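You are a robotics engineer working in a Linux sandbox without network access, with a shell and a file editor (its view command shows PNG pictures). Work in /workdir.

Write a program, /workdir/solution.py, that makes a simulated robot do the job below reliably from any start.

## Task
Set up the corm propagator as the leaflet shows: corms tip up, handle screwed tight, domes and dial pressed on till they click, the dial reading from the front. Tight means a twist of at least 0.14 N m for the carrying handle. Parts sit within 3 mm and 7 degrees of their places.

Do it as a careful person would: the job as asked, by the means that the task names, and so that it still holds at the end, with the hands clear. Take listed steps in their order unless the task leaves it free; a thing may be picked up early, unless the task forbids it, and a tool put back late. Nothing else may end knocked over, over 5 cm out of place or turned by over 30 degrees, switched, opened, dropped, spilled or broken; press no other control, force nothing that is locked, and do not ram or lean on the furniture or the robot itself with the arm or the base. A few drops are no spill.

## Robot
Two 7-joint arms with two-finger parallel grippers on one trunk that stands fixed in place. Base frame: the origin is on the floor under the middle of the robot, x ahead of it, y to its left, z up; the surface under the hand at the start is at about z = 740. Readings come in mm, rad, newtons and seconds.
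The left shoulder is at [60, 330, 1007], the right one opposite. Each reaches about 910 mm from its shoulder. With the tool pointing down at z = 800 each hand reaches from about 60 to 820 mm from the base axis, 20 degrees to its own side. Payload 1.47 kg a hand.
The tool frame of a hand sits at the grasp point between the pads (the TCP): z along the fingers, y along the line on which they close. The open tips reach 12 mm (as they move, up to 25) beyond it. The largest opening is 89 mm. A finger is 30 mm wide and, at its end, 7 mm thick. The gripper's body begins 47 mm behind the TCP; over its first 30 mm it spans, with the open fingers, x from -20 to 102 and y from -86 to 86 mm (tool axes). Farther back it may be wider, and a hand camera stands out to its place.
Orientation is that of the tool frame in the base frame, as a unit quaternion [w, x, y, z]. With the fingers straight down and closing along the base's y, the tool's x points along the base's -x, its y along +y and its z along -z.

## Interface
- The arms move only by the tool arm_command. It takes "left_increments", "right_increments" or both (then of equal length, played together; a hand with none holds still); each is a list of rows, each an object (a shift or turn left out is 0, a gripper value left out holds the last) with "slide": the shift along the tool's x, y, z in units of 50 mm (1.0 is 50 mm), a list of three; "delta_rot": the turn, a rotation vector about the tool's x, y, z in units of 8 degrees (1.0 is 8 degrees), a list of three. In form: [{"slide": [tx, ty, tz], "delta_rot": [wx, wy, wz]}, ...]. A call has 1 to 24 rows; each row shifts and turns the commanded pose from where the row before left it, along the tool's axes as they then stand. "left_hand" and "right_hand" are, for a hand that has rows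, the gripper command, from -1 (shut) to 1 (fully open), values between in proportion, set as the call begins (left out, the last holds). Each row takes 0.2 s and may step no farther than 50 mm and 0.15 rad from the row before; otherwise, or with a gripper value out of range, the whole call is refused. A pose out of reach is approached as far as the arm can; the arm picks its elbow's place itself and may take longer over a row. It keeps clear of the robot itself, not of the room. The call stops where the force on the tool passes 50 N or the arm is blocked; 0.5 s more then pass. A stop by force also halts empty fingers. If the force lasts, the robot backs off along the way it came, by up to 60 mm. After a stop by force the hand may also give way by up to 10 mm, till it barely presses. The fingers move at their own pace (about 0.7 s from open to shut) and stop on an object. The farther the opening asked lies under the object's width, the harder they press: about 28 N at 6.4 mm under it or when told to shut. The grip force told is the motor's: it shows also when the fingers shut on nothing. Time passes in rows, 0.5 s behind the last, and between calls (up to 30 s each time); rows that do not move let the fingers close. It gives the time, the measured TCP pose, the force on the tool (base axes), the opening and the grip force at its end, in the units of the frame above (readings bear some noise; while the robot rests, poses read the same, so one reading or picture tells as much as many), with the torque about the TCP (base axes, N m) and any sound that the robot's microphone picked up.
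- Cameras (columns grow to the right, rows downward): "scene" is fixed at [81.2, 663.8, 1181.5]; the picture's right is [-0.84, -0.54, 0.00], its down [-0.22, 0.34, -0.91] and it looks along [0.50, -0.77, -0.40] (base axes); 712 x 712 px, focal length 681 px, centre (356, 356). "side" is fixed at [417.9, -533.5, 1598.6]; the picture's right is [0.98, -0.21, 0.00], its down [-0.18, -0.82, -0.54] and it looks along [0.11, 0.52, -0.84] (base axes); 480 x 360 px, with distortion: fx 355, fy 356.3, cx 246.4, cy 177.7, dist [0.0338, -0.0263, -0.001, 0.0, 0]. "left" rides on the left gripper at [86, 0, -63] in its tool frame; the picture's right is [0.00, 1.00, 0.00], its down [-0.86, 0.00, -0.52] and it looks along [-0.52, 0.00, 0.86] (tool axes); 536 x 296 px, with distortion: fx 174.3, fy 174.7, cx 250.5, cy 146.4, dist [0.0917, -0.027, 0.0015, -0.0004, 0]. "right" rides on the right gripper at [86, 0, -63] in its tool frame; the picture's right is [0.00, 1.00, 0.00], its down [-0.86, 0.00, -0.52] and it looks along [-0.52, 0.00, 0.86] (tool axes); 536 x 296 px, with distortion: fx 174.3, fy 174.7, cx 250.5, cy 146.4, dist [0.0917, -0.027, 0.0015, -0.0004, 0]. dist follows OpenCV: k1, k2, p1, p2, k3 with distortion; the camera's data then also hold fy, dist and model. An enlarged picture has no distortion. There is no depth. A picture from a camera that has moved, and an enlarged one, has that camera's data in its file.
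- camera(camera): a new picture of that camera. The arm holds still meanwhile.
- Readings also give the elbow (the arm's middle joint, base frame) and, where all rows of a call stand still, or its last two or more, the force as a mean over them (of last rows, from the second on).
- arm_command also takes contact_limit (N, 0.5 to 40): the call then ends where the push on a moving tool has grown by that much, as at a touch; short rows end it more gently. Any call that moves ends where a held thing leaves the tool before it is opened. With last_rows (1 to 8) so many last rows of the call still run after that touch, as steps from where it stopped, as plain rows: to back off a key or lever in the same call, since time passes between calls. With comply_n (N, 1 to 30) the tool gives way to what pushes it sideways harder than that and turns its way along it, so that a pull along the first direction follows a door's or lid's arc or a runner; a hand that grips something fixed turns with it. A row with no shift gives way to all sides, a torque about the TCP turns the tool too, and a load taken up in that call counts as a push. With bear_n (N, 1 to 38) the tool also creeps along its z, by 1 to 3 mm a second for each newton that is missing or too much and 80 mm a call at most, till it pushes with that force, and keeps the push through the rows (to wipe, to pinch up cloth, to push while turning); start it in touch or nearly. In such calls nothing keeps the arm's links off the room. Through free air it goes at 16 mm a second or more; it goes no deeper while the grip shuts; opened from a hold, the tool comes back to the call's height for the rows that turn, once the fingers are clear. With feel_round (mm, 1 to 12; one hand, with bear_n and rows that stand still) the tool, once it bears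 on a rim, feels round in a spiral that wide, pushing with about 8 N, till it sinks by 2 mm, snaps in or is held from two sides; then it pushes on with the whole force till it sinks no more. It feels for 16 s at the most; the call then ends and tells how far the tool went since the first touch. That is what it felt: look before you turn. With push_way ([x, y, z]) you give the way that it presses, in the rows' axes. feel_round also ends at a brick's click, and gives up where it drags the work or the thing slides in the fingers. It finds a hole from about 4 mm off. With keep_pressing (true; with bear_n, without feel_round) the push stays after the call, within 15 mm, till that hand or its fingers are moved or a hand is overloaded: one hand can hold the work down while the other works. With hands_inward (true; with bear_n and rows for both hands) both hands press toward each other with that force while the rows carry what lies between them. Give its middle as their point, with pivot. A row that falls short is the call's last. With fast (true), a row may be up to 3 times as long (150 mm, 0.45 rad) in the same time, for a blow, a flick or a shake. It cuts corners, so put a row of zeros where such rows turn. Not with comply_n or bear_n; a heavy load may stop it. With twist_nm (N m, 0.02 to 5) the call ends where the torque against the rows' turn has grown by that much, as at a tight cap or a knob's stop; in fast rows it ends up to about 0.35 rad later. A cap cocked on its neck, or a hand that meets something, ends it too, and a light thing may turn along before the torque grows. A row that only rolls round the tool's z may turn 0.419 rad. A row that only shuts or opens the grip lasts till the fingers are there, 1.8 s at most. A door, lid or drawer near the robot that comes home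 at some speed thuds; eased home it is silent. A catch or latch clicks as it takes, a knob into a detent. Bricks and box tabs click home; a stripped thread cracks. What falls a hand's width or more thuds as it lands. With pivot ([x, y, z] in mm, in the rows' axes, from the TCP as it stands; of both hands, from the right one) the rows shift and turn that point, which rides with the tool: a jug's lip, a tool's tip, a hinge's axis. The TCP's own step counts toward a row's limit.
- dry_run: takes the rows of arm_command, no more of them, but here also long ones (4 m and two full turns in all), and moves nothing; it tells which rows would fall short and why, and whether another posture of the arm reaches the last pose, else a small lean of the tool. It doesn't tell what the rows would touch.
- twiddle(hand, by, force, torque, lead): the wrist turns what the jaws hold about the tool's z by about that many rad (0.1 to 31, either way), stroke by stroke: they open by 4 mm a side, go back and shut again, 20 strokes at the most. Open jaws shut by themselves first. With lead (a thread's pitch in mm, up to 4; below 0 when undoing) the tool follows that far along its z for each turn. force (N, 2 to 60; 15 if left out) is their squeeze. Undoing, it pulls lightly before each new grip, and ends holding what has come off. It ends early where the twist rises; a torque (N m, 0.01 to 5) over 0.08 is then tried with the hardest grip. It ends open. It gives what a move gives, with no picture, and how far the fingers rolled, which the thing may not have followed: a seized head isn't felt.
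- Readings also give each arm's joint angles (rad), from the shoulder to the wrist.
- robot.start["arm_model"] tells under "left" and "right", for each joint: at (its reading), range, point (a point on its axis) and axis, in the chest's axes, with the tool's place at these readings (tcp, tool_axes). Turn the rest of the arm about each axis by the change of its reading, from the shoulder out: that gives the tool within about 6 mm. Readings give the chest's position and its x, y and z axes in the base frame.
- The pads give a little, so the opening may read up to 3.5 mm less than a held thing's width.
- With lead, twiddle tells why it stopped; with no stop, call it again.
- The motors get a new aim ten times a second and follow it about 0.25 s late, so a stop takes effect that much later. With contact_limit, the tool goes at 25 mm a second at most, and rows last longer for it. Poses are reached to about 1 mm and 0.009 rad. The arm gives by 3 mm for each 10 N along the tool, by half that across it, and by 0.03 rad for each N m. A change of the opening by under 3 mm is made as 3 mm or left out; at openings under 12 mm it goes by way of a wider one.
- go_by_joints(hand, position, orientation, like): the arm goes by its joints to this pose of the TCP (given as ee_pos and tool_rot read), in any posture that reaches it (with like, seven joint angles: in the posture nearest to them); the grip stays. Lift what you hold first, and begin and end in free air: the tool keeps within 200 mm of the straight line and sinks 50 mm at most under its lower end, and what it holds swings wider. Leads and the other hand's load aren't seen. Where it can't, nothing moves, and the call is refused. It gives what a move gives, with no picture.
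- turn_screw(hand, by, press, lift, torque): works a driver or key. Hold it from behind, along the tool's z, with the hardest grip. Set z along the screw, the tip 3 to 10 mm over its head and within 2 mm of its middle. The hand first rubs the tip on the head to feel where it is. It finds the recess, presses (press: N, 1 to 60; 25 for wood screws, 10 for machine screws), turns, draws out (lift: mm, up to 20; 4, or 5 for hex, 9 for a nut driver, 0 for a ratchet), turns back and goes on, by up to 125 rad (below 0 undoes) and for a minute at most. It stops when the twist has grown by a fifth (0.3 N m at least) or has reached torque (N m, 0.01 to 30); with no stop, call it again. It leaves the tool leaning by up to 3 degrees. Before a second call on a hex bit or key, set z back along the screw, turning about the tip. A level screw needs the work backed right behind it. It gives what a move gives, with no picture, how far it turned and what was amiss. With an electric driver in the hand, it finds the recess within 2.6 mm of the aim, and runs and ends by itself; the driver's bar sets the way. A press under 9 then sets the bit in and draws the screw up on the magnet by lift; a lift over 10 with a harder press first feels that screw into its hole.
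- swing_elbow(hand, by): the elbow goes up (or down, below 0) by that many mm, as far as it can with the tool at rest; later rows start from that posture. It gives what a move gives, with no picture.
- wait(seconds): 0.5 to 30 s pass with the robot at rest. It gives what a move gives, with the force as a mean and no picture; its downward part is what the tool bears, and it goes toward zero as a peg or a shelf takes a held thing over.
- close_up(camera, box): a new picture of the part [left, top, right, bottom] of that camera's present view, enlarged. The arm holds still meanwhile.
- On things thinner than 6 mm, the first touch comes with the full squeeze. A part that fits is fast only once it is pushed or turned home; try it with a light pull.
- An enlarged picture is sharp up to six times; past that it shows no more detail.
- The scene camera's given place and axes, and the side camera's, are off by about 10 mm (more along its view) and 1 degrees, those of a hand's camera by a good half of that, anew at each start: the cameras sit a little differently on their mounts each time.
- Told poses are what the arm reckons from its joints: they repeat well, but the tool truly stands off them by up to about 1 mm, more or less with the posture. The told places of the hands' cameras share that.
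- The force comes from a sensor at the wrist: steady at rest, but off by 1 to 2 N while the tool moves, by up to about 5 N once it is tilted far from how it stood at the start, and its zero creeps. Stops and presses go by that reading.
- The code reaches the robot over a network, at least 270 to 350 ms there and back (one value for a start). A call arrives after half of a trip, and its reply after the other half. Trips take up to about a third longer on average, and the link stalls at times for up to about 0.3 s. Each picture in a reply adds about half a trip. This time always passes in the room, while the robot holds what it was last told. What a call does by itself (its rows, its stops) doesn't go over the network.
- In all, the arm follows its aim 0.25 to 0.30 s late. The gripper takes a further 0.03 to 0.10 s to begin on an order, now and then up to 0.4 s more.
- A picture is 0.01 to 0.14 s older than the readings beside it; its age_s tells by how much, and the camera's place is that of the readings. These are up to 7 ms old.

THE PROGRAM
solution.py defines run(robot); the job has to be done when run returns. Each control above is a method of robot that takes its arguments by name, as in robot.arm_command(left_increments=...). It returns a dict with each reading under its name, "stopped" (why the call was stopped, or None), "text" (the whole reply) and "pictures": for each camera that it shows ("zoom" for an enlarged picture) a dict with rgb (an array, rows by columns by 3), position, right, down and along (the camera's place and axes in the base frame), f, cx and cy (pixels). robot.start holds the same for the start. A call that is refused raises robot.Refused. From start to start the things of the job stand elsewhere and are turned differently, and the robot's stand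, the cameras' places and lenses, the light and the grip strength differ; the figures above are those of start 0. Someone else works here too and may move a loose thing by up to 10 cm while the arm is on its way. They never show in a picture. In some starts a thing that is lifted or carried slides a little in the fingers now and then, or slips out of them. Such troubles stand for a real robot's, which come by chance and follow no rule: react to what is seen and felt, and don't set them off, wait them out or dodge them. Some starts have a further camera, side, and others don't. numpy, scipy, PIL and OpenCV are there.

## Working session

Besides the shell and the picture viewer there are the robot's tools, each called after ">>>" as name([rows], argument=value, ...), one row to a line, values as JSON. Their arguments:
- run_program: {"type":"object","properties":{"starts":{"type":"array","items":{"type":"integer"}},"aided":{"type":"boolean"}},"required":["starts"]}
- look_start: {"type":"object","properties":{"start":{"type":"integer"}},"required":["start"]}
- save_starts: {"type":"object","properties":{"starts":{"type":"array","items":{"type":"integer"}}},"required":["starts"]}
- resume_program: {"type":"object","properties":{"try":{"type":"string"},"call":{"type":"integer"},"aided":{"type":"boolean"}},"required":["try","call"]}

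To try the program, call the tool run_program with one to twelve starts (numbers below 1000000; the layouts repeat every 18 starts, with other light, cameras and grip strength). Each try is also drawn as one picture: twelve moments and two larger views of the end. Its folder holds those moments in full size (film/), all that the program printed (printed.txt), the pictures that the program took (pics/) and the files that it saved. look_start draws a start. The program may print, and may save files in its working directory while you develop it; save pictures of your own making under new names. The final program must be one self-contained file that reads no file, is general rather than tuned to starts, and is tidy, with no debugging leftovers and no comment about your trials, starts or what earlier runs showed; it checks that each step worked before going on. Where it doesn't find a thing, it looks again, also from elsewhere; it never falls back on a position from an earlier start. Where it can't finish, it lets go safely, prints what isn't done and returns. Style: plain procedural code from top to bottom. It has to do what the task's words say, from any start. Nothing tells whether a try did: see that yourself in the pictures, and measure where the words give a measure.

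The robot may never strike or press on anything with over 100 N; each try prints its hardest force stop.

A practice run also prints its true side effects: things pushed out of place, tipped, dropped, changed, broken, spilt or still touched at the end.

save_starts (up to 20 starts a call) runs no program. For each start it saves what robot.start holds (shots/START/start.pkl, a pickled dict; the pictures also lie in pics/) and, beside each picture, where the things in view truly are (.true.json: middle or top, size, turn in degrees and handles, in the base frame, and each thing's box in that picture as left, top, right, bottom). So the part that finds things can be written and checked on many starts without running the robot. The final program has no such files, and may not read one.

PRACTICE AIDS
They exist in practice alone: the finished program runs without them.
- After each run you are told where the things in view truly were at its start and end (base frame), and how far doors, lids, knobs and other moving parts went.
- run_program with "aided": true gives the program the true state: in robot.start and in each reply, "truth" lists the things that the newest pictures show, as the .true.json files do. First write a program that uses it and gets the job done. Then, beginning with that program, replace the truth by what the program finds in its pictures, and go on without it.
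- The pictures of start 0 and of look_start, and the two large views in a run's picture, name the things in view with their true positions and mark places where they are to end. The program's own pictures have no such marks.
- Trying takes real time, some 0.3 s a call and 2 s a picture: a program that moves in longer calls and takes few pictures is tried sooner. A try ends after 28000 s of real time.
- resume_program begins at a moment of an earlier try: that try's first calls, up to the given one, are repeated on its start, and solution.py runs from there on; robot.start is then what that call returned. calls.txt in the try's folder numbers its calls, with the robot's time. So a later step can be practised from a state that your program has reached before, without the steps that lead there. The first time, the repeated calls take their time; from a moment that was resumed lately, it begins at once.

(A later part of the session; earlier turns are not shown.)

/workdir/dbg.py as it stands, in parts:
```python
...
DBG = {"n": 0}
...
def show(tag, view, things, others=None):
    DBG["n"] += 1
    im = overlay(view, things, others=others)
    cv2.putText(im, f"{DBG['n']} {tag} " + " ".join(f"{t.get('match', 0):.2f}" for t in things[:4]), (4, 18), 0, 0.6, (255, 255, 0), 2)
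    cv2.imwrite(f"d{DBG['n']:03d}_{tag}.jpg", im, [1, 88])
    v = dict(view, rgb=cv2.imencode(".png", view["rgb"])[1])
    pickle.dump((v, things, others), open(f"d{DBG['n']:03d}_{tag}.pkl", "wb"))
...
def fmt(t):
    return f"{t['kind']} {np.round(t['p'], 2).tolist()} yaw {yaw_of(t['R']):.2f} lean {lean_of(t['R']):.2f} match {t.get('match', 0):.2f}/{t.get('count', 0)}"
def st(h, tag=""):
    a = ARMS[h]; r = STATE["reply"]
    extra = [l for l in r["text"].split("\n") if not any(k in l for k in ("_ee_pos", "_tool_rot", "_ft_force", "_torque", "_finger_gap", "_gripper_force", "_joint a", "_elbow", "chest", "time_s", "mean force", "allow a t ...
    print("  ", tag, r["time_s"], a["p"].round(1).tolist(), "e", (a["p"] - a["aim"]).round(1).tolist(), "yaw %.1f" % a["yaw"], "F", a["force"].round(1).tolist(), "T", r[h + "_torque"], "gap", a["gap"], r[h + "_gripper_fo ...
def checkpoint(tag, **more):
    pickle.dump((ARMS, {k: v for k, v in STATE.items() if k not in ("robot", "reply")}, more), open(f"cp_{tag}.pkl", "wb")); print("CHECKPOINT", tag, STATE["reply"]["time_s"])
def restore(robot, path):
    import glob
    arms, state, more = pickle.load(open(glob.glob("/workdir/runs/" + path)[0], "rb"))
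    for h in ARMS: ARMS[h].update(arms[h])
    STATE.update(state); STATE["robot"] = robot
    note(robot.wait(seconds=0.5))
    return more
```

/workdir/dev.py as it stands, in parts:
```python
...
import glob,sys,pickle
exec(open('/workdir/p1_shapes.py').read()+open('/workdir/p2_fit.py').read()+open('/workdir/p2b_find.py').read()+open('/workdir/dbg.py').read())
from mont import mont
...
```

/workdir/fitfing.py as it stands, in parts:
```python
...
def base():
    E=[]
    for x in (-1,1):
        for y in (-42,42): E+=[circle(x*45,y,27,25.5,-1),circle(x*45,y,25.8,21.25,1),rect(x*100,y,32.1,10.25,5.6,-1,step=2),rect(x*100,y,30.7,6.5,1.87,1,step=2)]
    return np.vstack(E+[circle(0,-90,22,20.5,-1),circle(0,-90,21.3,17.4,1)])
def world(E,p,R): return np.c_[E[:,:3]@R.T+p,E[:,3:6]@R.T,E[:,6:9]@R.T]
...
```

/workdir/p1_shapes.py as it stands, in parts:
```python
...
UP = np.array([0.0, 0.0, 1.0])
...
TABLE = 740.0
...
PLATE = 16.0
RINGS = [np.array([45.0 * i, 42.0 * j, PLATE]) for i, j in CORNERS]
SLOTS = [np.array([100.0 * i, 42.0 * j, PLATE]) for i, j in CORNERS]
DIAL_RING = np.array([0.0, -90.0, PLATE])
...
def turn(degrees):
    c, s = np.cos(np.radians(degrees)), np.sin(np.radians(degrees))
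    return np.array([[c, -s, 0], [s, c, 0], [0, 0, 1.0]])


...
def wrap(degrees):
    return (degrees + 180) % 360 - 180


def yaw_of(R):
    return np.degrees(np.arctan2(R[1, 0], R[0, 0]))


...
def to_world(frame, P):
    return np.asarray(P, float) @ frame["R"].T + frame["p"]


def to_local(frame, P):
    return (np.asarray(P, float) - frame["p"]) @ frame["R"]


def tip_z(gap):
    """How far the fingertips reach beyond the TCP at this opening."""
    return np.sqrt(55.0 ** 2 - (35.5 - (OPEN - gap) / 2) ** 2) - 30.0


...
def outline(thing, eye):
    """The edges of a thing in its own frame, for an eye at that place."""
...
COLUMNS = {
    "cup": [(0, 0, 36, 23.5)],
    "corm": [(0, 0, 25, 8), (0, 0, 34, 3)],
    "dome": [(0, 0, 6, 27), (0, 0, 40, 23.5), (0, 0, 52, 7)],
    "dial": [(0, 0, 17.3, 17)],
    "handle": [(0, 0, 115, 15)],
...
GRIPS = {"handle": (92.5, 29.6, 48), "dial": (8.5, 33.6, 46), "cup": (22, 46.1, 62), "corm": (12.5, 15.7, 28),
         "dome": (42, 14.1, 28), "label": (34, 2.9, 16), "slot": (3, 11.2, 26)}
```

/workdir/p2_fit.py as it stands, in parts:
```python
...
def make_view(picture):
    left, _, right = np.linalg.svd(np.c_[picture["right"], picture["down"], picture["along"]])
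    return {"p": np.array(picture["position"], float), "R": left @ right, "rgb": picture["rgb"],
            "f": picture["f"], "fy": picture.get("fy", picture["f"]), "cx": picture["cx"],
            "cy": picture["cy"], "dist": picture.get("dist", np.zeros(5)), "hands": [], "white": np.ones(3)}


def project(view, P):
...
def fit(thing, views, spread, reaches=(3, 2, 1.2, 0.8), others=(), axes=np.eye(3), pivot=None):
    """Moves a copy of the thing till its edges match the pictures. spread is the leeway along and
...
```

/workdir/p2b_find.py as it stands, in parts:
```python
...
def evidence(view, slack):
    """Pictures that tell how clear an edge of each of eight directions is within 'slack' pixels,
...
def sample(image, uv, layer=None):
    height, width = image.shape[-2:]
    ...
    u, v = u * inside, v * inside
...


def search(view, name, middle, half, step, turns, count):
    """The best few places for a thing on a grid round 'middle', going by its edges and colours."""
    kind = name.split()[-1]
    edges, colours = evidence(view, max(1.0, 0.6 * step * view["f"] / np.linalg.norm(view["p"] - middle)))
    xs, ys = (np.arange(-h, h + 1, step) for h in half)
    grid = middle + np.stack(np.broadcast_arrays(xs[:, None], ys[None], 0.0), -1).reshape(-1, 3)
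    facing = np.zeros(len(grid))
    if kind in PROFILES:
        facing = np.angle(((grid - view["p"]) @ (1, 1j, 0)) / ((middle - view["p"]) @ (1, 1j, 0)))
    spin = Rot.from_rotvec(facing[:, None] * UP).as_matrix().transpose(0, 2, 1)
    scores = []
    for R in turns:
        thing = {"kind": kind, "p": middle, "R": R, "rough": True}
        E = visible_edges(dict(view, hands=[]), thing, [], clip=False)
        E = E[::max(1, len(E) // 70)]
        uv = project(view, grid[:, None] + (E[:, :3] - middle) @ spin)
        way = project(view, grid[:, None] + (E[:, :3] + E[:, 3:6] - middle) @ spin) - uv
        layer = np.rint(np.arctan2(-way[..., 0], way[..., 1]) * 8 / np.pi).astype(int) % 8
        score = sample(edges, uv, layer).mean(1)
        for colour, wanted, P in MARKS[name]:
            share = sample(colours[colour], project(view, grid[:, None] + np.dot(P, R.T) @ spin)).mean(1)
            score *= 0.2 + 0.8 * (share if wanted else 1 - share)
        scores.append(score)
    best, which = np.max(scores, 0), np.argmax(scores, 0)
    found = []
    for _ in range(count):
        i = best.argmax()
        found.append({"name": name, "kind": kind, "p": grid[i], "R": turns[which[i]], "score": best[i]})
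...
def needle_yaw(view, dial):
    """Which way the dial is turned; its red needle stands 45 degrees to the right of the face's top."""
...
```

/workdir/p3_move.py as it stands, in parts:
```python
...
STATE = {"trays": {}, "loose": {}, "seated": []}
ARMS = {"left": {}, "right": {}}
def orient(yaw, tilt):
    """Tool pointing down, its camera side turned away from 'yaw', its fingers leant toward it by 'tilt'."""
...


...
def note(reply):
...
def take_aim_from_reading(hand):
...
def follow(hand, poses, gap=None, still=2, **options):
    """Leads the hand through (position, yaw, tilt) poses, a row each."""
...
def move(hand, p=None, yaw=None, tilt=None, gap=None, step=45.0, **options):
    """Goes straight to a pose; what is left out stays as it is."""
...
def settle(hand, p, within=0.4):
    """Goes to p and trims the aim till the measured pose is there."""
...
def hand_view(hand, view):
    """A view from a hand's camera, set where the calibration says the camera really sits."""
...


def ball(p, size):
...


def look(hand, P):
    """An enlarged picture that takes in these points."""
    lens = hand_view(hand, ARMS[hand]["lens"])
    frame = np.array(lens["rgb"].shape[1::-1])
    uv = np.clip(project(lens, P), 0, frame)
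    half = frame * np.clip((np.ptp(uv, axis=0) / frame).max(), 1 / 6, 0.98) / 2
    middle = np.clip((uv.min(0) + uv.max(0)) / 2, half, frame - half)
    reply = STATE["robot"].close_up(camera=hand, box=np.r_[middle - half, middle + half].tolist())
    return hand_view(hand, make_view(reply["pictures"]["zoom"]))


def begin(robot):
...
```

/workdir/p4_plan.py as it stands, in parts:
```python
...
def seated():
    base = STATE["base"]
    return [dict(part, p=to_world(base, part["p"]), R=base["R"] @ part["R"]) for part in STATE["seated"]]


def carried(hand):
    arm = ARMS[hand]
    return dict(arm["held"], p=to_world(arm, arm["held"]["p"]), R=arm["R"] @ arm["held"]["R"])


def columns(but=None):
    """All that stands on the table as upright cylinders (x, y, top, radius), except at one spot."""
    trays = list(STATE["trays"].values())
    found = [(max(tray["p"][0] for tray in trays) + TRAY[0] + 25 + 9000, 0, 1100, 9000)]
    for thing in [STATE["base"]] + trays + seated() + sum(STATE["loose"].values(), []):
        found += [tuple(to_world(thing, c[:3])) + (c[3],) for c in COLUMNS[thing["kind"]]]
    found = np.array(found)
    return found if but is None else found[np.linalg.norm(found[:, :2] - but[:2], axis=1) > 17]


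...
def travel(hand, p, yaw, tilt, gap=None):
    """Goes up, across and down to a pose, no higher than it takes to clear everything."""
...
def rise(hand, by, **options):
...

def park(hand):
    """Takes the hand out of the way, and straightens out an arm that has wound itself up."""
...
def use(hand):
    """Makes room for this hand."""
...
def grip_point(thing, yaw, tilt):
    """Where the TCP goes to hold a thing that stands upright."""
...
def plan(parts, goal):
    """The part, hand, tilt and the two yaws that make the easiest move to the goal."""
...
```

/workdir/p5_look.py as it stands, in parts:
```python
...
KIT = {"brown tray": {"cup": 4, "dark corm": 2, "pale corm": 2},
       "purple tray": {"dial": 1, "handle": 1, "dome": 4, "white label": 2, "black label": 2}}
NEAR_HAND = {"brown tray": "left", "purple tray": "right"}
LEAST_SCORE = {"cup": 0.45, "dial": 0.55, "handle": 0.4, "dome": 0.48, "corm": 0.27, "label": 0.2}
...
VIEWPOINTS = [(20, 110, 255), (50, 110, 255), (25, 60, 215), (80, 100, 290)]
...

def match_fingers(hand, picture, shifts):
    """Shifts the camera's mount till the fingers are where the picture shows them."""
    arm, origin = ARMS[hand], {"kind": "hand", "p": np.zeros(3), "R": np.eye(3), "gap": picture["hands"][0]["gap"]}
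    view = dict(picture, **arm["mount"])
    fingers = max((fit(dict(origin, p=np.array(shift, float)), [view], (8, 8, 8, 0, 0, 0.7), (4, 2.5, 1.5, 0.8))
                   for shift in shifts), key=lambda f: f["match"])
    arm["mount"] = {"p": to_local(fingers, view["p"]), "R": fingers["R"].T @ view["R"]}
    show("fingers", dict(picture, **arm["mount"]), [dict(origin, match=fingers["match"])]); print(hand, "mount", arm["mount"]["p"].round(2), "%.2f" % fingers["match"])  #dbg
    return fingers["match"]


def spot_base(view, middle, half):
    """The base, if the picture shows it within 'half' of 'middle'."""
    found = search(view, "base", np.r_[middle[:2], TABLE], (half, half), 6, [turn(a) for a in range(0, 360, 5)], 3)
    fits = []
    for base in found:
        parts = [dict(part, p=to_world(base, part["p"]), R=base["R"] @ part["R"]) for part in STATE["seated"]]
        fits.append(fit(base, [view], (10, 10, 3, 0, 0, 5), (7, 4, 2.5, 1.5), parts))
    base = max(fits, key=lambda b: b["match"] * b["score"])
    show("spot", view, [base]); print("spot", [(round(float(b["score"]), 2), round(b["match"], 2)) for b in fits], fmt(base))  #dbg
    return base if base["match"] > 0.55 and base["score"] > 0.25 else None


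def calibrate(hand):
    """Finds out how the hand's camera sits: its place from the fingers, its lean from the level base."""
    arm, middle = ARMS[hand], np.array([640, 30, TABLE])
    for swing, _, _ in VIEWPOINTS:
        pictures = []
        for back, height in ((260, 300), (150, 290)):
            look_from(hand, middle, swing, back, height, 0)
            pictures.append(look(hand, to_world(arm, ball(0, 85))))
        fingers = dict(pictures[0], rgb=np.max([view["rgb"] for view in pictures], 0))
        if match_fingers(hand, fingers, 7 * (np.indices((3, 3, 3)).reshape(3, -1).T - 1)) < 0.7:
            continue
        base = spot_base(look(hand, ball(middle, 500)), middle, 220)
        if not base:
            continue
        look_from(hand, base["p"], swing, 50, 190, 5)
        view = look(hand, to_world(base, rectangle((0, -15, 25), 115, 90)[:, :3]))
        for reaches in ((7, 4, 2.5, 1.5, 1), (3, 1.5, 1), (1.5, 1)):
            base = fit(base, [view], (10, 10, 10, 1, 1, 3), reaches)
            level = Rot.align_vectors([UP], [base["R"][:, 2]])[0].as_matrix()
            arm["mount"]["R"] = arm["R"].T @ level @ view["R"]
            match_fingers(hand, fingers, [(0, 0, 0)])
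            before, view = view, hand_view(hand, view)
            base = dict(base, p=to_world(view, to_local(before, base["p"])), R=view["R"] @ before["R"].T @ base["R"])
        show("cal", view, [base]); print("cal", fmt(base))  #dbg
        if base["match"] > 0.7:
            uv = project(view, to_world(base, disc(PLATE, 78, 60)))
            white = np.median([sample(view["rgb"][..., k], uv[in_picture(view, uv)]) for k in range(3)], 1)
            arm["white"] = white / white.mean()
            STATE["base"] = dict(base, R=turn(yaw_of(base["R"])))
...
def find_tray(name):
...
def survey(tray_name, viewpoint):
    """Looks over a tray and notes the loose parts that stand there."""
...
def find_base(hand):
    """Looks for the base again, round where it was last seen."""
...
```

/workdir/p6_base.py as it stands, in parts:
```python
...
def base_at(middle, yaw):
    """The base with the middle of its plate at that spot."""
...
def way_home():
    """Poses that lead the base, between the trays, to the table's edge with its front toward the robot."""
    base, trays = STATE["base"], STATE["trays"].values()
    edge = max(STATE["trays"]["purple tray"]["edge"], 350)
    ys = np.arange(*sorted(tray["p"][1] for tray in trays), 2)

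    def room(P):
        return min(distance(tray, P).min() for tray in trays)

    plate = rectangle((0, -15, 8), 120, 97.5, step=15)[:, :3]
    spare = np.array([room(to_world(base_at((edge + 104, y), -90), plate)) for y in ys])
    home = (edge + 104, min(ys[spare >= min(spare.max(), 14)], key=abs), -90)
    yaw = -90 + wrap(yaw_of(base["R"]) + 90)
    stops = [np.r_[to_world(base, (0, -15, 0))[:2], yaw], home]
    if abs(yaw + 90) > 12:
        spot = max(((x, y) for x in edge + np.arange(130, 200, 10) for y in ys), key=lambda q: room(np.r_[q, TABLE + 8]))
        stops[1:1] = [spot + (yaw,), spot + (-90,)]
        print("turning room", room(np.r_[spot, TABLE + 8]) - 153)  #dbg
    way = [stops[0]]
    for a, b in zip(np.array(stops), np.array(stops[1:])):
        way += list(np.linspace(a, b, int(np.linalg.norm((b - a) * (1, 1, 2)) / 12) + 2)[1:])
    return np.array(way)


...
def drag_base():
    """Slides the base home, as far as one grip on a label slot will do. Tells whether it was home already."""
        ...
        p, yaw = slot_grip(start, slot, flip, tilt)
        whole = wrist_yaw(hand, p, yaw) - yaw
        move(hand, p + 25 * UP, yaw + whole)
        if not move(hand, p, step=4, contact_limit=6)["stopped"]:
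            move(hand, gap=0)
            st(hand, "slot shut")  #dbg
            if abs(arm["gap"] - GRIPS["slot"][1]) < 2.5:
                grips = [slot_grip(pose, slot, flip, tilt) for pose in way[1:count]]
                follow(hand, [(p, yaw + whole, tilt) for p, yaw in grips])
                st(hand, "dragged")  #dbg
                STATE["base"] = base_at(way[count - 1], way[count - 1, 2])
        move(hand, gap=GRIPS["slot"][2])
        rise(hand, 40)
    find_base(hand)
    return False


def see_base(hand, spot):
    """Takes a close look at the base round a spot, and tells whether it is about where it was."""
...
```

View /workdir/v/s.png

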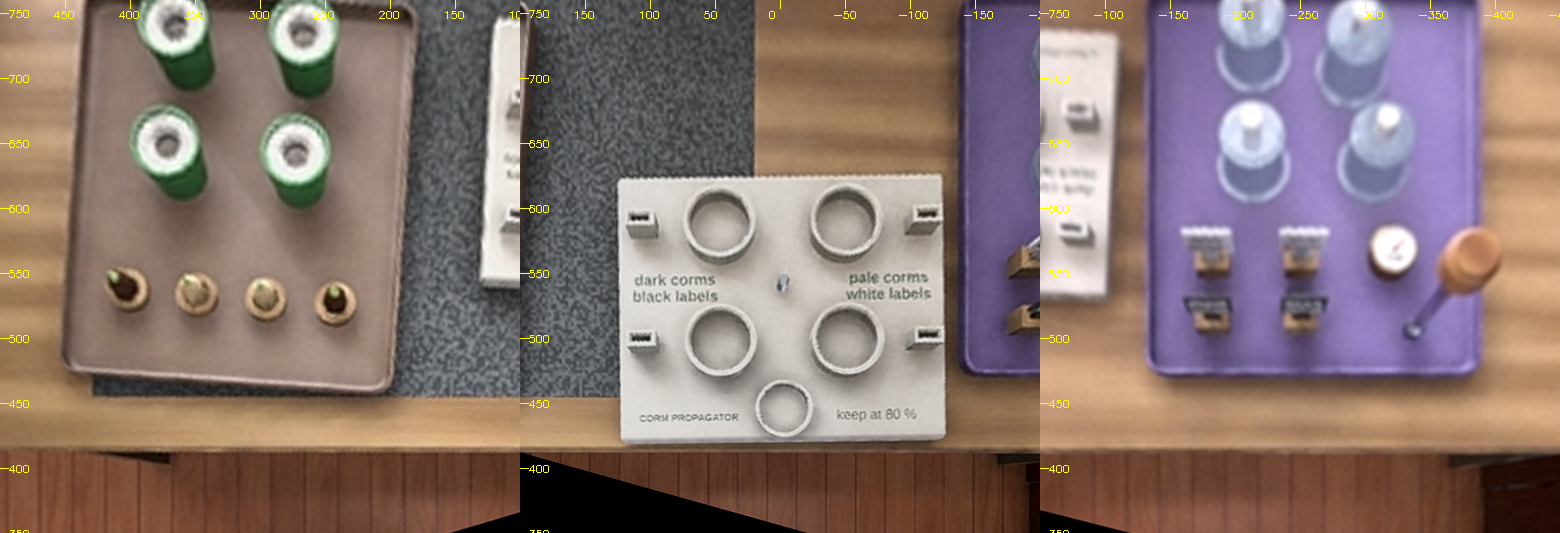

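```bash
cd /workdir && grep -h -i -E "heard|felt|twist|rolled" runs/0*/printed.txt | cut -c1-420 | tail -n 22; cat xlib.py | head -80
```

```text
   twiddle 53.3 [574.0, -9.4, 884.4] e [0.0, 0.0, 0.0] yaw -150.3 F [-0.4, -0.1, -0.1] T [0.01, -0.07, 0.0] gap 0.0 22.4 j3,7 -0.503 -0.136 the grip shut on nothing ['fingers rolled: 5.411', 'strokes: 2', 'stopped: the grip shut on nothing']
   twiddle 56.2 [574.1, -9.4, 884.3] e [0.0, 0.0, 0.0] yaw -150.3 F [-0.3, 0.1, 0.0] T [-0.02, -0.05, 0.01] gap 0.0 22.7 j3,7 -0.503 -0.136 the jaws are shut, and hold nothing ['fingers rolled: 0.0', 'strokes: 0', 'stopped: the jaws are shut, and hold nothing']
   twiddle 59.2 [574.0, -9.4, 884.3] e [0.0, 0.0, 0.0] yaw -150.3 F [-0.1, 0.0, 0.1] T [-0.01, -0.02, 0.01] gap 0.0 22.5 j3,7 -0.503 -0.136 the jaws are shut, and hold nothing ['fingers rolled: 0.0', 'strokes: 0', 'stopped: the jaws are shut, and hold nothing']
   twiddle 97.1 [571.2, -11.2, 875.3] e [0.0, 0.0, 0.0] yaw -257.9 F [0.1, 0.0, 0.1] T [0.0, 0.01, 0.0] gap 44.0 0.0 j3,7 -0.386 1.77 None ['fingers rolled: 12.008', 'strokes: 5']
fingers rolled: 12.008
   twiddle 142.5 [571.5, -11.0, 874.4] e [0.0, 0.0, 0.0] yaw -175.3 F [-0.1, 0.1, 0.2] T [-0.02, -0.03, 0.0] gap 44.0 0.0 j3,7 0.012 0.48 the twist at the wrist rose to the torque asked for ['fingers rolled: 7.54', 'strokes: 5', 'stopped: the twist at the wrist rose to the torque asked for']
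fingers rolled: 7.54
stopped: the twist at the wrist rose to the torque asked for
   press 24 219.5 [413.5, -13.0, 787.9] e [0.0, 0.0, 0.0] yaw -28.2 F [0.3, -0.1, 0.0] T [0.0, -0.02, 0.0] gap 33.6 27.5 j3,7 0.408 -1.724 stopped in row 4 (right hand): the force on the tool passed its limit at 50 N (the readings are from after the stop); the commanded pose is now the measured one ['heard: snap', 'stops so far: 1, the hardest at 50 N', 'stopped in row 4 (right hand): the force on the tool passed its
    224.6 [414.5, -11.0, 779.7] e [0.9, 2.0, -8.1] yaw -28.0 F [-4.4, -2.0, 18.0] T [-0.14, 0.37, -0.04] gap 49.6 7.7 j3,7 0.405 -1.712 None ['heard: pop', 'stops so far: 1, the hardest at 50 N']
   z [ -0.2 -88.8  16.3] 226.7 [413.0, -14.1, 787.9] e [0.7, -0.3, 9.6] yaw -28.4 F [-5.3, -5.8, 19.6] T [-0.1, 0.18, -0.02] gap 33.6 28.1 j3,7 0.415 -1.726  ['heard: snap']
   z [ -0.1 -89.1  16.1] 237.4 [412.6, -14.1, 787.7] e [0.0, 0.0, 0.0] yaw -27.8 F [-0.9, -1.0, -0.4] T [0.01, -0.03, -0.04] gap 33.6 28.3 j3,7 0.417 -1.728 stopped in row 13 (right hand): the force on the tool changed by as much as was asked; the ['heard: snap']
    240.4 [412.3, -13.4, 794.7] e [-0.3, 0.7, 1.0] yaw -27.8 F [0.1, 0.1, 0.0] T [-0.02, 0.0, -0.01] gap 33.6 27.7 j3,7 0.426 -1.737  ['heard: pop']
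   z [-46.1 -40.5  46.6] 577.0 [459.6, 33.9, 853.4] e [1.2, 0.9, 9.6] yaw -20.0 F [-2.4, -1.7, 14.8] T [-0.15, 0.09, -0.01] gap 14.1 28.0 j3,7 -0.101 -2.091  ['heard: snap']


def calibrate(hand, base, others=()):
    arm = ARMS[hand]
    view = look(hand, to_world(arm, (0, 0, 0)), 70)
    for rnd in range(2):
        frame = view["hands"][0]
        base = fit(base, [view], (10, 10, 10, 1, 1, 3), (8, 5, 3, 2, 1.2, .8) if rnd == 0 else (2, 1.2, .8), others)
        level = Rot.align_vectors([UP], [base["R"][:, 2]])[0].as_matrix()
        view = dict(view, R=level @ view["R"])
        base = dict(base, p=view["p"] + level @ (base["p"] - view["p"]), R=level @ base["R"])
        fingers = fit(frame, [view], (8, 8, 8, 0, 0, 1), (8, 5, 3, 2, 1.2, .8) if rnd == 0 else (1.2, .8), axes=frame["R"])
        arm["mount"] = {"p": to_local(fingers, view["p"]), "R": fingers["R"].T @ view["R"]}
        old = view
        view = dict(view, p=to_world(frame, arm["mount"]["p"]), R=frame["R"] @ arm["mount"]["R"])
        base = dict(base, p=to_world(view, to_local(old, base["p"])), R=view["R"] @ old["R"].T @ base["R"])
    show("cal", view, [base, frame])
    print(hand, arm["mount"]["p"].round(2), (arm["mount"]["p"] - arm["told_mount"]["p"]).round(2), fmt(base))
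    return base


def rebegin(robot):
    r = robot.camera(camera="left"); r2 = robot.camera(camera="right")
    robot.start = robot.wait(seconds=0.5)
    robot.start["pictures"] = {"left": r["pictures"]["left"], "right": r2["pictures"]["right"]}
    begin(robot)


def T(kind, x, y, z=744, yaw=0):
    return {"kind": kind, "p": np.array([x, y, z], float), "R": turn(yaw)}


def carried(h):
    arm = ARMS[h]
    return dict(arm["held"], p=to_world(arm, arm["held"]["p"]), R=arm["R"] @ arm["held"]["R"])


def pick(h, t, yaw, tips, width, opening, mid, size, rz=0):
    arm = ARMS[h]
    move(h, [arm["aim"][0], arm["aim"][1], 950])
    move(h, [t["p"][0], t["p"][1], 950], yaw, gap=opening)
    move(h, t["p"] + [0, 0, 100]); st(h)
    v = look(h, t["p"] + [0, 0, mid], size + 30)
    t = fit(t, [v], (8, 8, .3, 0, 0, rz), (8, 5, 3, 2, 1, .8)); show(t["kind"], v, [t]); print(fmt(t))
    settle(h, t["p"] + [0, 0, tips + tip_z(width)]); st(h)
    v = look(h, t["p"] + [0, 0, mid], size)
    t = fit(t, [v], (3, 3, 0.3, 0, 0, rz)); show("around", v, [t]); print(fmt(t), to_local(v["hands"][0], t["p"]).round(2))
    move(h, gap=0); st(h, "shut")
    v = look(h, t["p"] + [0, 0, mid], size)
    t = fit(t, [v], (3, 3, 0.3, 0, 0, rz)); show("shut", v, [t]); print(fmt(t), to_local(v["hands"][0], t["p"]).round(2))
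    arm["held"] = dict(t, p=to_local(v["hands"][0], t["p"]), R=v["hands"][0]["R"].T @ t["R"])
    move(h, arm["aim"] + [0, 0, 25], step=8)
    move(h, [arm["aim"][0], arm["aim"][1], 950], still=3); st(h, "lift")
    t = carried(h)
    v = look(h, t["p"] + [0, 0, mid], size)
    t = fit(t, [v], (2, 2, 2, 3, 3, rz), pivot=arm["p"] - [0, 0, 15]); show("held", v, [t]); print(fmt(t), to_local(v["hands"][0], t["p"]).round(2))


def hover(h, base, seat, yaw, above, others=()):
    arm = ARMS[h]
    move(h, np.r_[to_world(base, seat)[:2], 950], yaw)
    move(h, arm["p"] + to_world(base, seat) + [0, 0, above + 12] - carried(h)["p"]); st(h)
    v = look(h, to_world(base, seat), 150)
    b = fit(base, [v], (2, 2, 2, .2, .2, 1), others=[carried(h)] + list(others)); show("base", v, [b, carried(h)]); print(fmt(b))
    settle(h, arm["p"] + to_world(b, seat) + [0, 0, above] - carried(h)["p"]); st(h, "over")
    v = look(h, to_world(b, seat) + [0, 0, above], 60); show("over", v, [b, carried(h)])
    return b
```

```bash
cd /workdir && python3 - <<'E'
import re
def sub(f,a,b):
    s=open(f).read(); assert s.count(a)==1,(f,a,s.count(a)); open(f,'w').write(s.replace(a,b))
# shared edge score
sub('p2b_find.py','''def search(view, name, middle''','''def edge_score(view, edges, P, directions):
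    """How well each set of edge samples lies on edges of the picture."""
    uv = project(view, P)
    way = project(view, P + directions) - uv
    layer = np.rint(np.arctan2(-way[..., 0], way[..., 1]) * 8 / np.pi).astype(int) % 8
    return sample(edges, uv, layer).mean(1)


def search(view, name, middle''')
sub('p2b_find.py','''        uv = project(view, grid[:, None] + (E[:, :3] - middle) @ spin)
        way = project(view, grid[:, None] + (E[:, :3] + E[:, 3:6] - middle) @ spin) - uv
        layer = np.rint(np.arctan2(-way[..., 0], way[..., 1]) * 8 / np.pi).astype(int) % 8
        score = sample(edges, uv, layer).mean(1)
''','''        score = edge_score(view, edges, grid[:, None] + (E[:, :3] - middle) @ spin, E[:, 3:6] @ spin)
''')
s=open('p5_look.py').read()
a=s.index('def match_fingers'); b=s.index('def spot_base')
s=s[:a]+'''def match_fingers(hand, picture):
    """Shifts the camera's mount till the fingers are where the picture shows them; tells if they match."""
    arm, origin = ARMS[hand], dict(picture["hands"][0], p=np.zeros(3), R=np.eye(3))
    view, E = dict(picture, **arm["mount"]), outline(origin, None)[::2]
    shifts = 2.0 * (np.indices((17, 17, 33)).reshape(3, -1).T - (8, 8, 16)) @ view["R"].T
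    score = edge_score(view, evidence(view, view["f"] / 100)[0], shifts[:, None] + E[:, :3], E[:, 3:6])
    fingers = max((fit(dict(origin, p=shift), [view], (8, 8, 8, 0, 0, 0.7), (4, 2.5, 1.5, 0.8))
                   for shift in shifts[np.argsort(-score)[:10]]), key=lambda f: f["match"])
    if fingers["match"] > 0.8:
        arm["mount"] = {"p": to_local(fingers, view["p"]), "R": fingers["R"].T @ view["R"]}
    show("fingers", dict(picture, **arm["mount"]), [dict(origin, match=fingers["match"])]); print(hand, "mount", arm["mount"]["p"].round(2), "%.2f" % fingers["match"])  #dbg
    return fingers["match"] > 0.8


'''+s[b:]
open('p5_look.py','w').write(s)
sub('p5_look.py','ball(0, 85)','ball(0, 105)')
sub('p5_look.py','if match_fingers(hand, fingers, 7 * (np.indices((3, 3, 3)).reshape(3, -1).T - 1)) < 0.7:','if not match_fingers(hand, fingers):')
sub('p5_look.py','match_fingers(hand, fingers, [(0, 0, 0)])','match_fingers(hand, fingers)')
sub('p5_look.py','''        parts = [dict(part, p=to_world(base, part["p"]), R=base["R"] @ part["R"]) for part in STATE["seated"]]
        fits.append(fit(base, [view], (10, 10, 3, 0, 0, 5), (7, 4, 2.5, 1.5), parts))''','''        parts = [placed(base, part) for part in STATE["seated"]]
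        fits.append(fit(base, [view], (10, 10, 3, 0, 0, 5), (7, 4, 2.5, 1.5), parts))''')
sub('p1_shapes.py','''def tip_z(gap):''','''def placed(frame, thing):
    """A thing that is given in a frame, as it stands in the world."""
    return dict(thing, p=to_world(frame, thing["p"]), R=frame["R"] @ thing["R"])


def relative(frame, thing):
    return dict(thing, p=to_local(frame, thing["p"]), R=frame["R"].T @ thing["R"])


def tip_z(gap):''')
sub('p4_plan.py','''    base = STATE["base"]
    return [dict(part, p=to_world(base, part["p"]), R=base["R"] @ part["R"]) for part in STATE["seated"]]''','''    return [placed(STATE["base"], part) for part in STATE["seated"]]''')
sub('p4_plan.py','''def carried(hand):
    arm = ARMS[hand]
    return dict(arm["held"], p=to_world(arm, arm["held"]["p"]), R=arm["R"] @ arm["held"]["R"])''','''def loose():
    return sum(STATE["loose"].values(), [])


def carried(hand):
    return placed(ARMS[hand], ARMS[hand]["held"])''')
sub('p4_plan.py','seated() + sum(STATE["loose"].values(), [])','seated() + loose()')
sub('p3_move.py','''    return hand_view(hand, make_view(reply["pictures"]["zoom"]))''','''    DBG["truth"] = reply.get("truth")  #dbg
    return hand_view(hand, make_view(reply["pictures"]["zoom"]))''')
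# drag: lead the grip while turning, stay put if near enough
sub('p6_base.py','''    home = (edge + 104, min(ys[spare >= min(spare.max(), 14)], key=abs), -90)''','''    home = (x, min(ys[spare >= min(spare.max(), 14)], key=abs), -90)''')
sub('p6_base.py','''    spare = np.array([room(to_world(base_at((edge + 104, y), -90), plate)) for y in ys])''','''    x = max(edge + 106, min(to_world(base, (0, -15, 0))[0], 500))
    spare = np.array([room(to_world(base_at((x, y), -90), plate)) for y in ys])''')
sub('p6_base.py','''                follow(hand, [(p, yaw + whole, tilt) for p, yaw in grips])''','''                leads = np.clip(np.diff(way[:count, 2]), -5, 5)  # the slot twists a little in the fingers
                follow(hand, [(p, yaw + whole + lead, tilt) for (p, yaw), lead in zip(grips, leads)])''')
E
cat >> dbg.py <<'E'
def true(thing):
    T = DBG.get("truth")
    if not T: return ""
    if not DBG.get("shown"): print(T[:2]); DBG["shown"] = 1
    T = [t for t in T if thing["kind"] in t["name"] and not (thing["kind"] == "corm" and "label" in t["name"])]
    if not T: return ""
    mid = thing["p"] + thing["R"][:, 2] * {"cup": 18, "corm": 17, "dome": 26, "label": 25}.get(thing["kind"], 0)
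    key = "middle" if "middle" in T[0] else "top"
    t = min(T, key=lambda t: np.linalg.norm(np.array(t[key]) - mid))
    return "TRUE-EST %s %s" % ((np.array(t[key]) - mid).round(1).tolist(), {k: v for k, v in t.items() if k not in ("name", key, "box", "boxes")})
E
cat shots/0/pics/000_side.true.json | head -c 900
cat > p7_parts.py <<'E'


# ---------------------------------------------------------------- taking and fitting a part
# How high over its seat a part's foot meets the mouth of the seat.
MOUTHS = {"handle": 12, "dial": 6, "cup": 11, "corm": 8, "dome": 6, "label": 16}


def extent(part, margin):
    """Points round a part, to aim a picture by."""
    top = max(column[2] for column in COLUMNS[part["kind"]])
    return ball(to_world(part, top / 2 * UP), max(top, 45) + margin)


def holding(hand):
    arm = ARMS[hand]
    return bool(arm.get("held")) and abs(arm["gap"] - GRIPS[arm["held"]["kind"]][1]) < 2.5


def turn_between(part, goal):
    """The turn that a keyed part needs to stand like the goal."""
    angle = yaw_of(goal["R"]) - yaw_of(part["R"])
    return {"dial": wrap(angle), "label": wrap(2 * angle) / 2}.get(part["kind"], 0)


def refine(view, part, others, leeway, reaches):
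    """Fits a part that stands upright at a known height."""
    part = fit(part, [view], (leeway, leeway, 0.1, 0, 0, 8 * (part["kind"] == "label")), reaches, others)
    return dict(part, R=turn(needle_yaw(view, part)[0])) if part["kind"] == "dial" else part


def pick(hand, part, yaw, tilt):
    """Takes up a loose part, if a close look finds it where it was seen."""
    arm, kind = ARMS[hand], part["kind"]
    others = [other for other in loose() + seated() if other is not part]
    use(hand)
    if not travel(hand, grip_point(part, yaw, tilt) + 40 * UP, yaw, tilt, GRIPS[kind][2]):
        return False
    view = look(hand, extent(part, 35))
    seen = refine(view, search(view, part["name"], part["p"], (8, 8), 2, [part["R"]], 1)[0], others, 3, (3, 2, 1.2, 0.8))
    show("hover", view, [seen], others); print("hover", part["name"], "%.2f" % seen["score"], fmt(seen), "moved", (seen["p"] - part["p"]).round(1), true(seen))  #dbg
    if seen["match"] < 0.5 or seen["score"] < 0.6 * LEAST_SCORE[kind]:
        return False
    yaw = arm["yaw"] + turn_between(part, seen)
    p = grip_point(seen, yaw, tilt)
    move(hand, p + 32 * UP, yaw)
    settle(hand, p + 32 * UP)
    if move(hand, p, step=4, contact_limit=4)["stopped"]:
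        st(hand, "bumped")  #dbg
        rise(hand, 40)
        return False
    move(hand, gap=0)
    st(hand, "shut")  #dbg
    seen["p"] = seen["p"] - arm["R"][:, 1] * to_local(arm, seen["p"])[1]
    view = look(hand, extent(seen, 15))
    seen = refine(view, seen, others, 1.5, (2, 1.2, 0.8))
    arm["held"] = dict(relative(arm, seen), origin=seen)
    show("shut", view, [seen], others); print("shut", fmt(seen), "in hand", arm["held"]["p"].round(2), true(seen))  #dbg
    if not holding(hand):
        let_go(hand)
        return False
    STATE["loose"] = {tray: [other for other in parts if other is not part] for tray, parts in STATE["loose"].items()}
    rise(hand, 30, step=8)
    return True


def let_go(hand):
    kind = ARMS[hand].pop("held")["kind"]
    move(hand, gap=GRIPS[kind][2])
    rise(hand, 40, step=10)


def lower(hand, goal, height, limit):
    """Lowers the held part to that height over the goal, or till it meets something. Tells its height then."""
    arm = ARMS[hand]
    move(hand, arm["aim"] + (goal["p"][2] + height - carried(hand)["p"][2]) * UP, step=1.3, contact_limit=limit)
    st(hand, "lower %s" % (carried(hand)["p"] - goal["p"]).round(1))  #dbg
    return carried(hand)["p"][2] - goal["p"][2]


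def see_seat(hand, seat):
    """Where the seat is now, by a close look from over it; None if the base isn't where it was."""
    spot = to_world(STATE["base"], seat["p"])
    if not see_base(hand, spot):
        return None
    goal = placed(STATE["base"], seat)
    view = look(hand, np.r_[extent(carried(hand), 5), ball(goal["p"], 55)])
    part = fit(carried(hand), [view], (2, 2, 0.1, 0, 0, 3 * (seat["kind"] == "label")), (3, 2, 1.2, 0.8), seated())
    shown = [part]  #dbg
    print("carried", fmt(part), "slid", (relative(ARMS[hand], part)["p"] - ARMS[hand]["held"]["p"]).round(1), true(carried(hand)))  #dbg
    for cup in seated():
        if cup["kind"] == "cup" and np.linalg.norm((cup["p"] - goal["p"])[:2]) < 10:
            others = [other for other in seated() if other["kind"] != "cup"] + [part, STATE["base"]]
            cup = fit(cup, [view], (1, 1, 0.3, 0, 0, 0), (2, 1.2, 0.8), others)
            shown += [cup]; print("cup", fmt(cup), "off", (cup["p"] - goal["p"]).round(1), true(cup))  #dbg
            goal["p"][:2] = cup["p"][:2] if cup["match"] > 0.6 else goal["p"][:2]
    show("seat", view, shown)  #dbg
    goal["p"][2] = TABLE + seat["p"][2]
    return goal


def screw_in(hand, goal):
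    """Starts the handle on its thread, and tells whether a light pull finds it caught."""
    arm = ARMS[hand]
    move(hand, yaw=arm["yaw"] - 300, bear_n=4, twist_nm=0.1)
    st(hand, "rolled %s" % (carried(hand)["p"] - goal["p"]).round(1))  #dbg
    caught = move(hand, arm["aim"] + 5 * UP, step=1, contact_limit=3)["stopped"]
    st(hand, "pulled")  #dbg
    return bool(caught) and holding(hand)


def tighten(hand):
    for _ in range(4):
        reply = note(STATE["robot"].twiddle(hand=hand, by=12, force=15, torque=0.22, lead=1.5))
        take_aim_from_reading(hand)
        st(hand, "twiddle")  #dbg
        if reply["stopped"]:
            return "rose to the torque" in reply["stopped"]
    return False


def push_home(hand, goal):
    """Lowers the held part into its seat and tells whether it went home."""
    arm, kind = ARMS[hand], goal["kind"]
    inside = MOUTHS[kind] - (2 if kind in ("dial", "dome") else 3)
    settle(hand, arm["p"] + goal["p"] + (MOUTHS[kind] + 4) * UP - carried(hand)["p"])
    height = lower(hand, goal, -3, 3)
    if height > inside:
        move(hand, bear_n=9, feel_round=4)
        height = carried(hand)["p"][2] - goal["p"][2]
        st(hand, "felt %.1f" % height)  #dbg
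        if "snap" in STATE["reply"]["text"]:
            return True
    if height > inside + 1 or not holding(hand):
        return False
    if kind == "handle":
        return screw_in(hand, goal)
    if kind in ("dial", "dome"):
        lower(hand, goal, -14, 26)
        return "snap" in STATE["reply"]["text"]
    return height < 1.5 or lower(hand, goal, -4, 9) < 3


def insert(hand, seat, yaw):
    """Carries the held part to its seat and fits it there."""
    arm, kind = ARMS[hand], seat["kind"]
    hover = (45 if kind == "dome" else MOUTHS[kind] + 15) * UP
    for _ in range(4):
        goal = placed(STATE["base"], seat)
        travel(hand, goal["p"] + hover - orient(yaw, arm["tilt"]) @ arm["held"]["p"], yaw, arm["tilt"])
        if not holding(hand):
            return False
        goal = see_seat(hand, seat)
        if not goal:
            find_base(hand)
            continue
        move(hand, yaw=arm["yaw"] + turn_between(carried(hand), goal))
        move(hand, arm["aim"] + goal["p"] + hover - carried(hand)["p"])
        home = push_home(hand, goal)
        move(hand, arm["p"])
        if home:
            return True
        rise(hand, 20, step=5)
    return False


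def in_seat(hand, seat):
    """Looks whether a part sits as it should."""
    goal = placed(STATE["base"], seat)
    view = look(hand, extent(goal, 25))
    others = [other for other in seated() + [STATE["base"]] if other["kind"] != "dome"]
    part = fit(goal, [view], (2, 2, 1, 2, 2, 2 * (seat["kind"] == "label")), (3, 2, 1.2, 0.8), others)
    twist = wrap(needle_yaw(view, part)[0] - yaw_of(goal["R"])) if seat["kind"] == "dial" else 0
    show("done", view, [part], others); print("DONE", seat["name"], fmt(part), "off", (part["p"] - goal["p"]).round(1), "twist %.1f" % twist, true(part))  #dbg
    return part["match"] > 0.5 and np.linalg.norm(part["p"] - goal["p"]) < 3 and abs(twist) < 5


def fit_part(name, spot):
    seat = {"name": name, "kind": name.split()[-1], "p": np.array(spot, float), "R": np.eye(3)}
    tray = next(tray for tray in KIT if name in KIT[tray])
    print("=====", name, spot, STATE["reply"]["time_s"])  #dbg
    for viewpoint in VIEWPOINTS[:1] + VIEWPOINTS * 2:
        survey(tray, viewpoint)
        choice = plan([part for part in loose() if part["name"] == name], placed(STATE["base"], seat))
        if not choice:
            continue
        part, hand, tilt, yaw, goal_yaw = choice
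        if not pick(hand, part, yaw, tilt):
            continue
        if not insert(hand, seat, goal_yaw):
            raise RuntimeError("the %s didn't go in" % name)
        if name == "handle" and not tighten(hand):
            raise RuntimeError("the handle isn't tight")
        let_go(hand)
        if name == "handle":
            STATE["seated"].append(seat)
            return find_base(hand)
        ok = in_seat(hand, seat)
        STATE["seated"].append(seat)
        return
    raise RuntimeError("no %s could be taken" % name)
E
cat > p8_run.py <<'E'


# ---------------------------------------------------------------- the job
def set_base():
    for _ in range(6):
        if drag_base():
            return
    raise RuntimeError("the base couldn't be set straight")


def steps():
    """The leaflet's parts and their seats in order, back row first."""
    rings, slots = RINGS[::-1], SLOTS[::-1]
    return ([("handle", PLATE * UP), ("dial", DIAL_RING)] + [("cup", ring) for ring in rings]
            + [("dark corm" if ring[0] < 0 else "pale corm", ring + 25 * UP) for ring in rings]
            + [("dome", ring + 30 * UP) for ring in rings]
            + [("black label" if slot[0] < 0 else "white label", slot) for slot in slots])


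def run(robot):
    if RESUME:  #dbg
        restore(robot, RESUME)  #dbg
    else:  #dbg
        begin(robot)
        for hand in ARMS:
            park(hand)
        for name, hand in NEAR_HAND.items():
            use(hand)
            calibrate(hand)
            find_tray(name)
        for name in ("purple tray", "brown tray"):
            survey(name, VIEWPOINTS[0])
        set_base()
    for name, spot in steps()[len(STATE["seated"]):]:
        checkpoint(str(len(STATE["seated"])))  #dbg
        fit_part(name, spot)
        if name == "handle":
            set_base()
    for hand in ARMS:
        park(hand)
E
cat > mk.sh <<'E'
cat p1_shapes.py p2_fit.py p2b_find.py dbg.py p3_move.py p4_plan.py p5_look.py p6_base.py p7_parts.py p8_run.py > solution.py; echo "RESUME = '$1'" >> solution.py; python3 -m py_compile solution.py
E
sh mk.sh 022_start10/cp_home.pkl; tail -3 runs/022_start10/calls.txt | cut -c1-150
```

```text
{"time_s": 0.0, "things": [{"name": "propagator base", "centre": [578.0, -25.0, 756.0], "size": [240.0, 195.0, 32.0], "yaw": 28.0, "tilt": 0, "foot_top_z": [740.0, 772.0], "box": [205, 139, 315, 234]}, {"name": "green cup", "centre": [578.0, 317.0, 762.0], "size": [47.0, 47.0, 36.0], "yaw": -90.0, "tilt": 0, "foot_top_z": [744.0, 780.0], "box": [228, 84, 242, 102]}, {"name": "dark corm", "centre": [487.0, 350.0, 761.0], "size": [16.0, 16.0, 34.0], "yaw": -90.0, "tilt": 0, "foot_top_z": [744.0, 778.0], "box": [203, 87, 208, 95]}, {"name": "black corm label", "centre": [460.0, -235.0, 769.0], "size": [32.0, 3.0, 50.0], "yaw": -90.0, "tilt": 0, "foot_top_z": [744.0, 794.0], "box": [232, 251, 237, 267]}, {"name": "green cup", "centre": [578.0, 227.0, 762.0], "size": [47.0, 47.0, 36.0], "yaw": -90.0, "tilt": 0, "foot_top_z": [744.0, 780.0], "box": [233, 104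, 248, 122]}, {"name": "pale corm", 59 132.1 s arm_command
60 136.3 s arm_command
61 136.7 s close_up
```

```bash
cd /workdir && python3 - <<'E'
s=open('dbg.py').read()
s=s[:s.index('def true(')]+'''def true(thing):
    T = DBG.get("truth")
    if not T: return ""
    if isinstance(T, dict): T = T["things"]
    T = [t for t in T if t["name"].split()[-1] == thing["kind"]]
    if not T: return ""
    mid = thing["p"] + thing["R"][:, 2] * {"cup": 18, "corm": 17, "dome": 26, "label": 25, "dial": 8.6, "handle": 57.4}.get(thing["kind"], 0)
    t = min(T, key=lambda t: np.linalg.norm(np.array(t["centre"]) - mid))
    return "TRUE-EST %s yaw %s tilt %s" % ((np.array(t["centre"]) - mid).round(1).tolist(), t.get("yaw"), t.get("tilt"))
'''
open('dbg.py','w').write(s)
E
sh mk.sh 022_start10/cp_home.pkl
```

```text
(no output)
```

>>> resume_program(try="022_start10", call=61, aided=true)

```text
start 10: the program crashed; ended at 662 s after 223 calls; force stops 0; side effects: none; picture: runs/023_start10/film.png
truly, at the start (base frame, mm): propagator base middle [630.0, 9.0, 756.0], turned 87.0 degrees; green cup middle [623.0, 360.0, 762.0], turned -94.0 degrees; dark corm middle [533.0, 399.0, 761.0], turned -94.0 degrees; black corm label middle [510.0, -185.0, 769.0], turned -90.0 degrees; green cup middle [617.0, 270.0, 762.0], turned -94.0 degrees; pale corm middle [530.0, 347.0, 761.0], turned -94.0 degrees; white corm label middle [553.0, -185.0, 769.0], turned -90.0 degrees; green cup middle [705.0, 354.0, 762.0], turned -94.0 degrees; dark corm middle [523.0, 243.0, 761.0], turned -94.0 degrees; black corm label middle [510.0, -250.0, 769.0], turned -90.0 degrees; green cup middle [700.0, 264.0, 762.0], turned -94.0 degrees; pale corm middle [526.0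, 295.0, 761.0], turned -94.0 degrees; white corm label middle [553.0, -250.0, 769.0], turned -90.0 degrees; clear dome middle [627.0, -215.0, 770.0], turned -90.0 degrees; clear dome middle [627.0, -305.0, 770.0], turned -90.0 degrees; clear dome middle [710.0, -215.0, 770.0], turned -90.0 degrees
truly, at the end (base frame, mm): propagator base middle [518.0, 1.0, 756.0], turned -91.0 degrees; green cup middle [491.0, -44.0, 774.0], turned -74.0 degrees; dark corm middle [535.0, 403.0, 761.0], turned -94.0 degrees; black corm label middle [510.0, -185.0, 769.0], turned -90.0 degrees; green cup middle [576.0, 46.0, 774.0], turned 115.0 degrees; pale corm middle [532.0, 352.0, 761.0], turned -94.0 degrees; white corm label middle [553.0, -185.0, 769.0], turned -90.0 degrees; green cup middle [491.0, 47.0, 774.0], turned 175.0 degrees; dark corm middle [525.0, 248.0, 761.0], turned -94.0 degrees; black corm label middle [510.0, -250.0, 769.0], turned -90.0 degrees; green cup middle [575.0, -44.0, 774.0], turned 15.0 degrees; pale corm middle [574.0, -38.0, 796.0], turned 127.0 degrees; white corm label middle [553.0, -250.0, 769.0], turned -90.0 degrees; clear dome middle [627.0, -215.0, 770.0], turned -90.0 degrees; clear dome middle [627.0, -305.0, 770.0], turned -90.0 degrees; clear dome middle [710.0, -215.0, 770.0], turned -90.0 degrees
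)
   travel 616.0 [528.8, 300.3, 996.4] e [1.0, 0.3, 1.4] yaw 330.0 F [-0.4, 0.1, 0.0] T [-0.03, -0.08, 0.0] gap 28.3 0.1 j3,7 0.042 2.679  []
   travel 618.0 [529.4, 299.8, 822.4] e [1.6, -0.2, 0.9] yaw 330.0 F [-0.3, 0.2, -0.2] T [-0.05, -0.07, -0.01] gap 28.3 0.2 j3,7 0.035 2.688  []
hover pale corm 0.68 corm [528.4, 299.59, 744.0] yaw 90.00 lean 0.00 match 0.90/63 moved [ 0.6 -0.4 -0. ] TRUE-EST [-0.4, 0.4, 0.0] yaw -94.0 tilt 0
   shut 630.4 [528.9, 299.1, 781.5] e [0.5, -0.5, 0.0] yaw 330.0 F [-0.3, 0.2, 0.3] T [-0.05, -0.07, 0.0] gap 15.2 27.3 j3,7 0.028 2.693  []
shut corm [528.15, 299.89, 744.0] yaw 90.00 lean 0.00 match 0.62/40 in hand [ 1.17  0.19 37.5 ] TRUE-EST [-0.2, 0.1, 0.0] yaw -94.0 tilt 0
   travel 635.2 [528.2, 299.7, 913.9] e [-0.2, 0.1, 0.8] yaw 330.0 F [-0.4, 0.1, -0.2] T [-0.03, -0.08, -0.01] gap 15.2 27.4 j3,7 0.023 2.681  []
   travel 643.4 [573.5, -43.7, 914.4] e [-0.0, 0.2, 1.3] yaw 109.1 F [-0.6, 0.0, -0.3] T [-0.02, -0.11, 0.0] gap 15.2 28.2 j3,7 0.59 -0.393  []
   travel 645.3 [573.4, -43.8, 842.4] e [-0.1, 0.1, 1.3] yaw 109.1 F [-0.3, 0.1, -0.2] T [-0.03, -0.07, 0.0] gap 15.2 27.6 j3,7 0.552 -0.365  []
see base [533.39, 1.27, 739.21] yaw -90.93 lean 0.05 match 0.54/262 moved [ 0.9  0.7 -0.3]
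   travel 648.4 [572.9, -42.8, 1001.0] e [-0.6, 1.1, 1.4] yaw 109.1 F [-0.7, 0.2, -0.1] T [-0.05, -0.12, 0.0] gap 15.2 28.0 j3,7 0.581 -0.436  []
   travel 653.1 [474.1, 16.6, 1000.0] e [-0.4, 0.6, 0.4] yaw -14.9 F [-0.5, 0.2, -0.2] T [-0.06, -0.11, 0.0] gap 88.8 0.0 j3,7 1.197 -2.569  ['heard: thud']
refind base [532.83, 0.54, 739.61] yaw -90.75 lean 0.00 match 0.70/311
spot [(0.61, 0.68), (0.45, 0.41), (0.44, 0.38)] base [532.73, 0.59, 739.76] yaw -90.77 lean 0.00 match 0.68/289
   travel 659.4 [569.5, -42.4, 1000.5] e [-0.7, 1.0, 0.9] yaw 109.1 F [-0.4, 0.2, -0.2] T [-0.05, -0.08, 0.01] gap 88.8 0.2 j3,7 0.572 -0.422  []
   travel 661.9 [575.4, -46.0, 842.7] e [0.4, 0.9, 1.5] yaw 109.1 F [-0.4, 0.4, 0.0] T [-0.06, -0.08, -0.01] gap 88.8 0.1 j3,7 0.557 -0.349  []
Traceback (most recent call last):
  File "solution.py", line 1230, in run
    fit_part(name, spot)
    ~~~~~~~~^^^^^^^^^^^^
  File "solution.py", line 1184, in fit_part
    raise RuntimeError("the %s didn't go in" % name)
RuntimeError: the pale corm didn't go in
```

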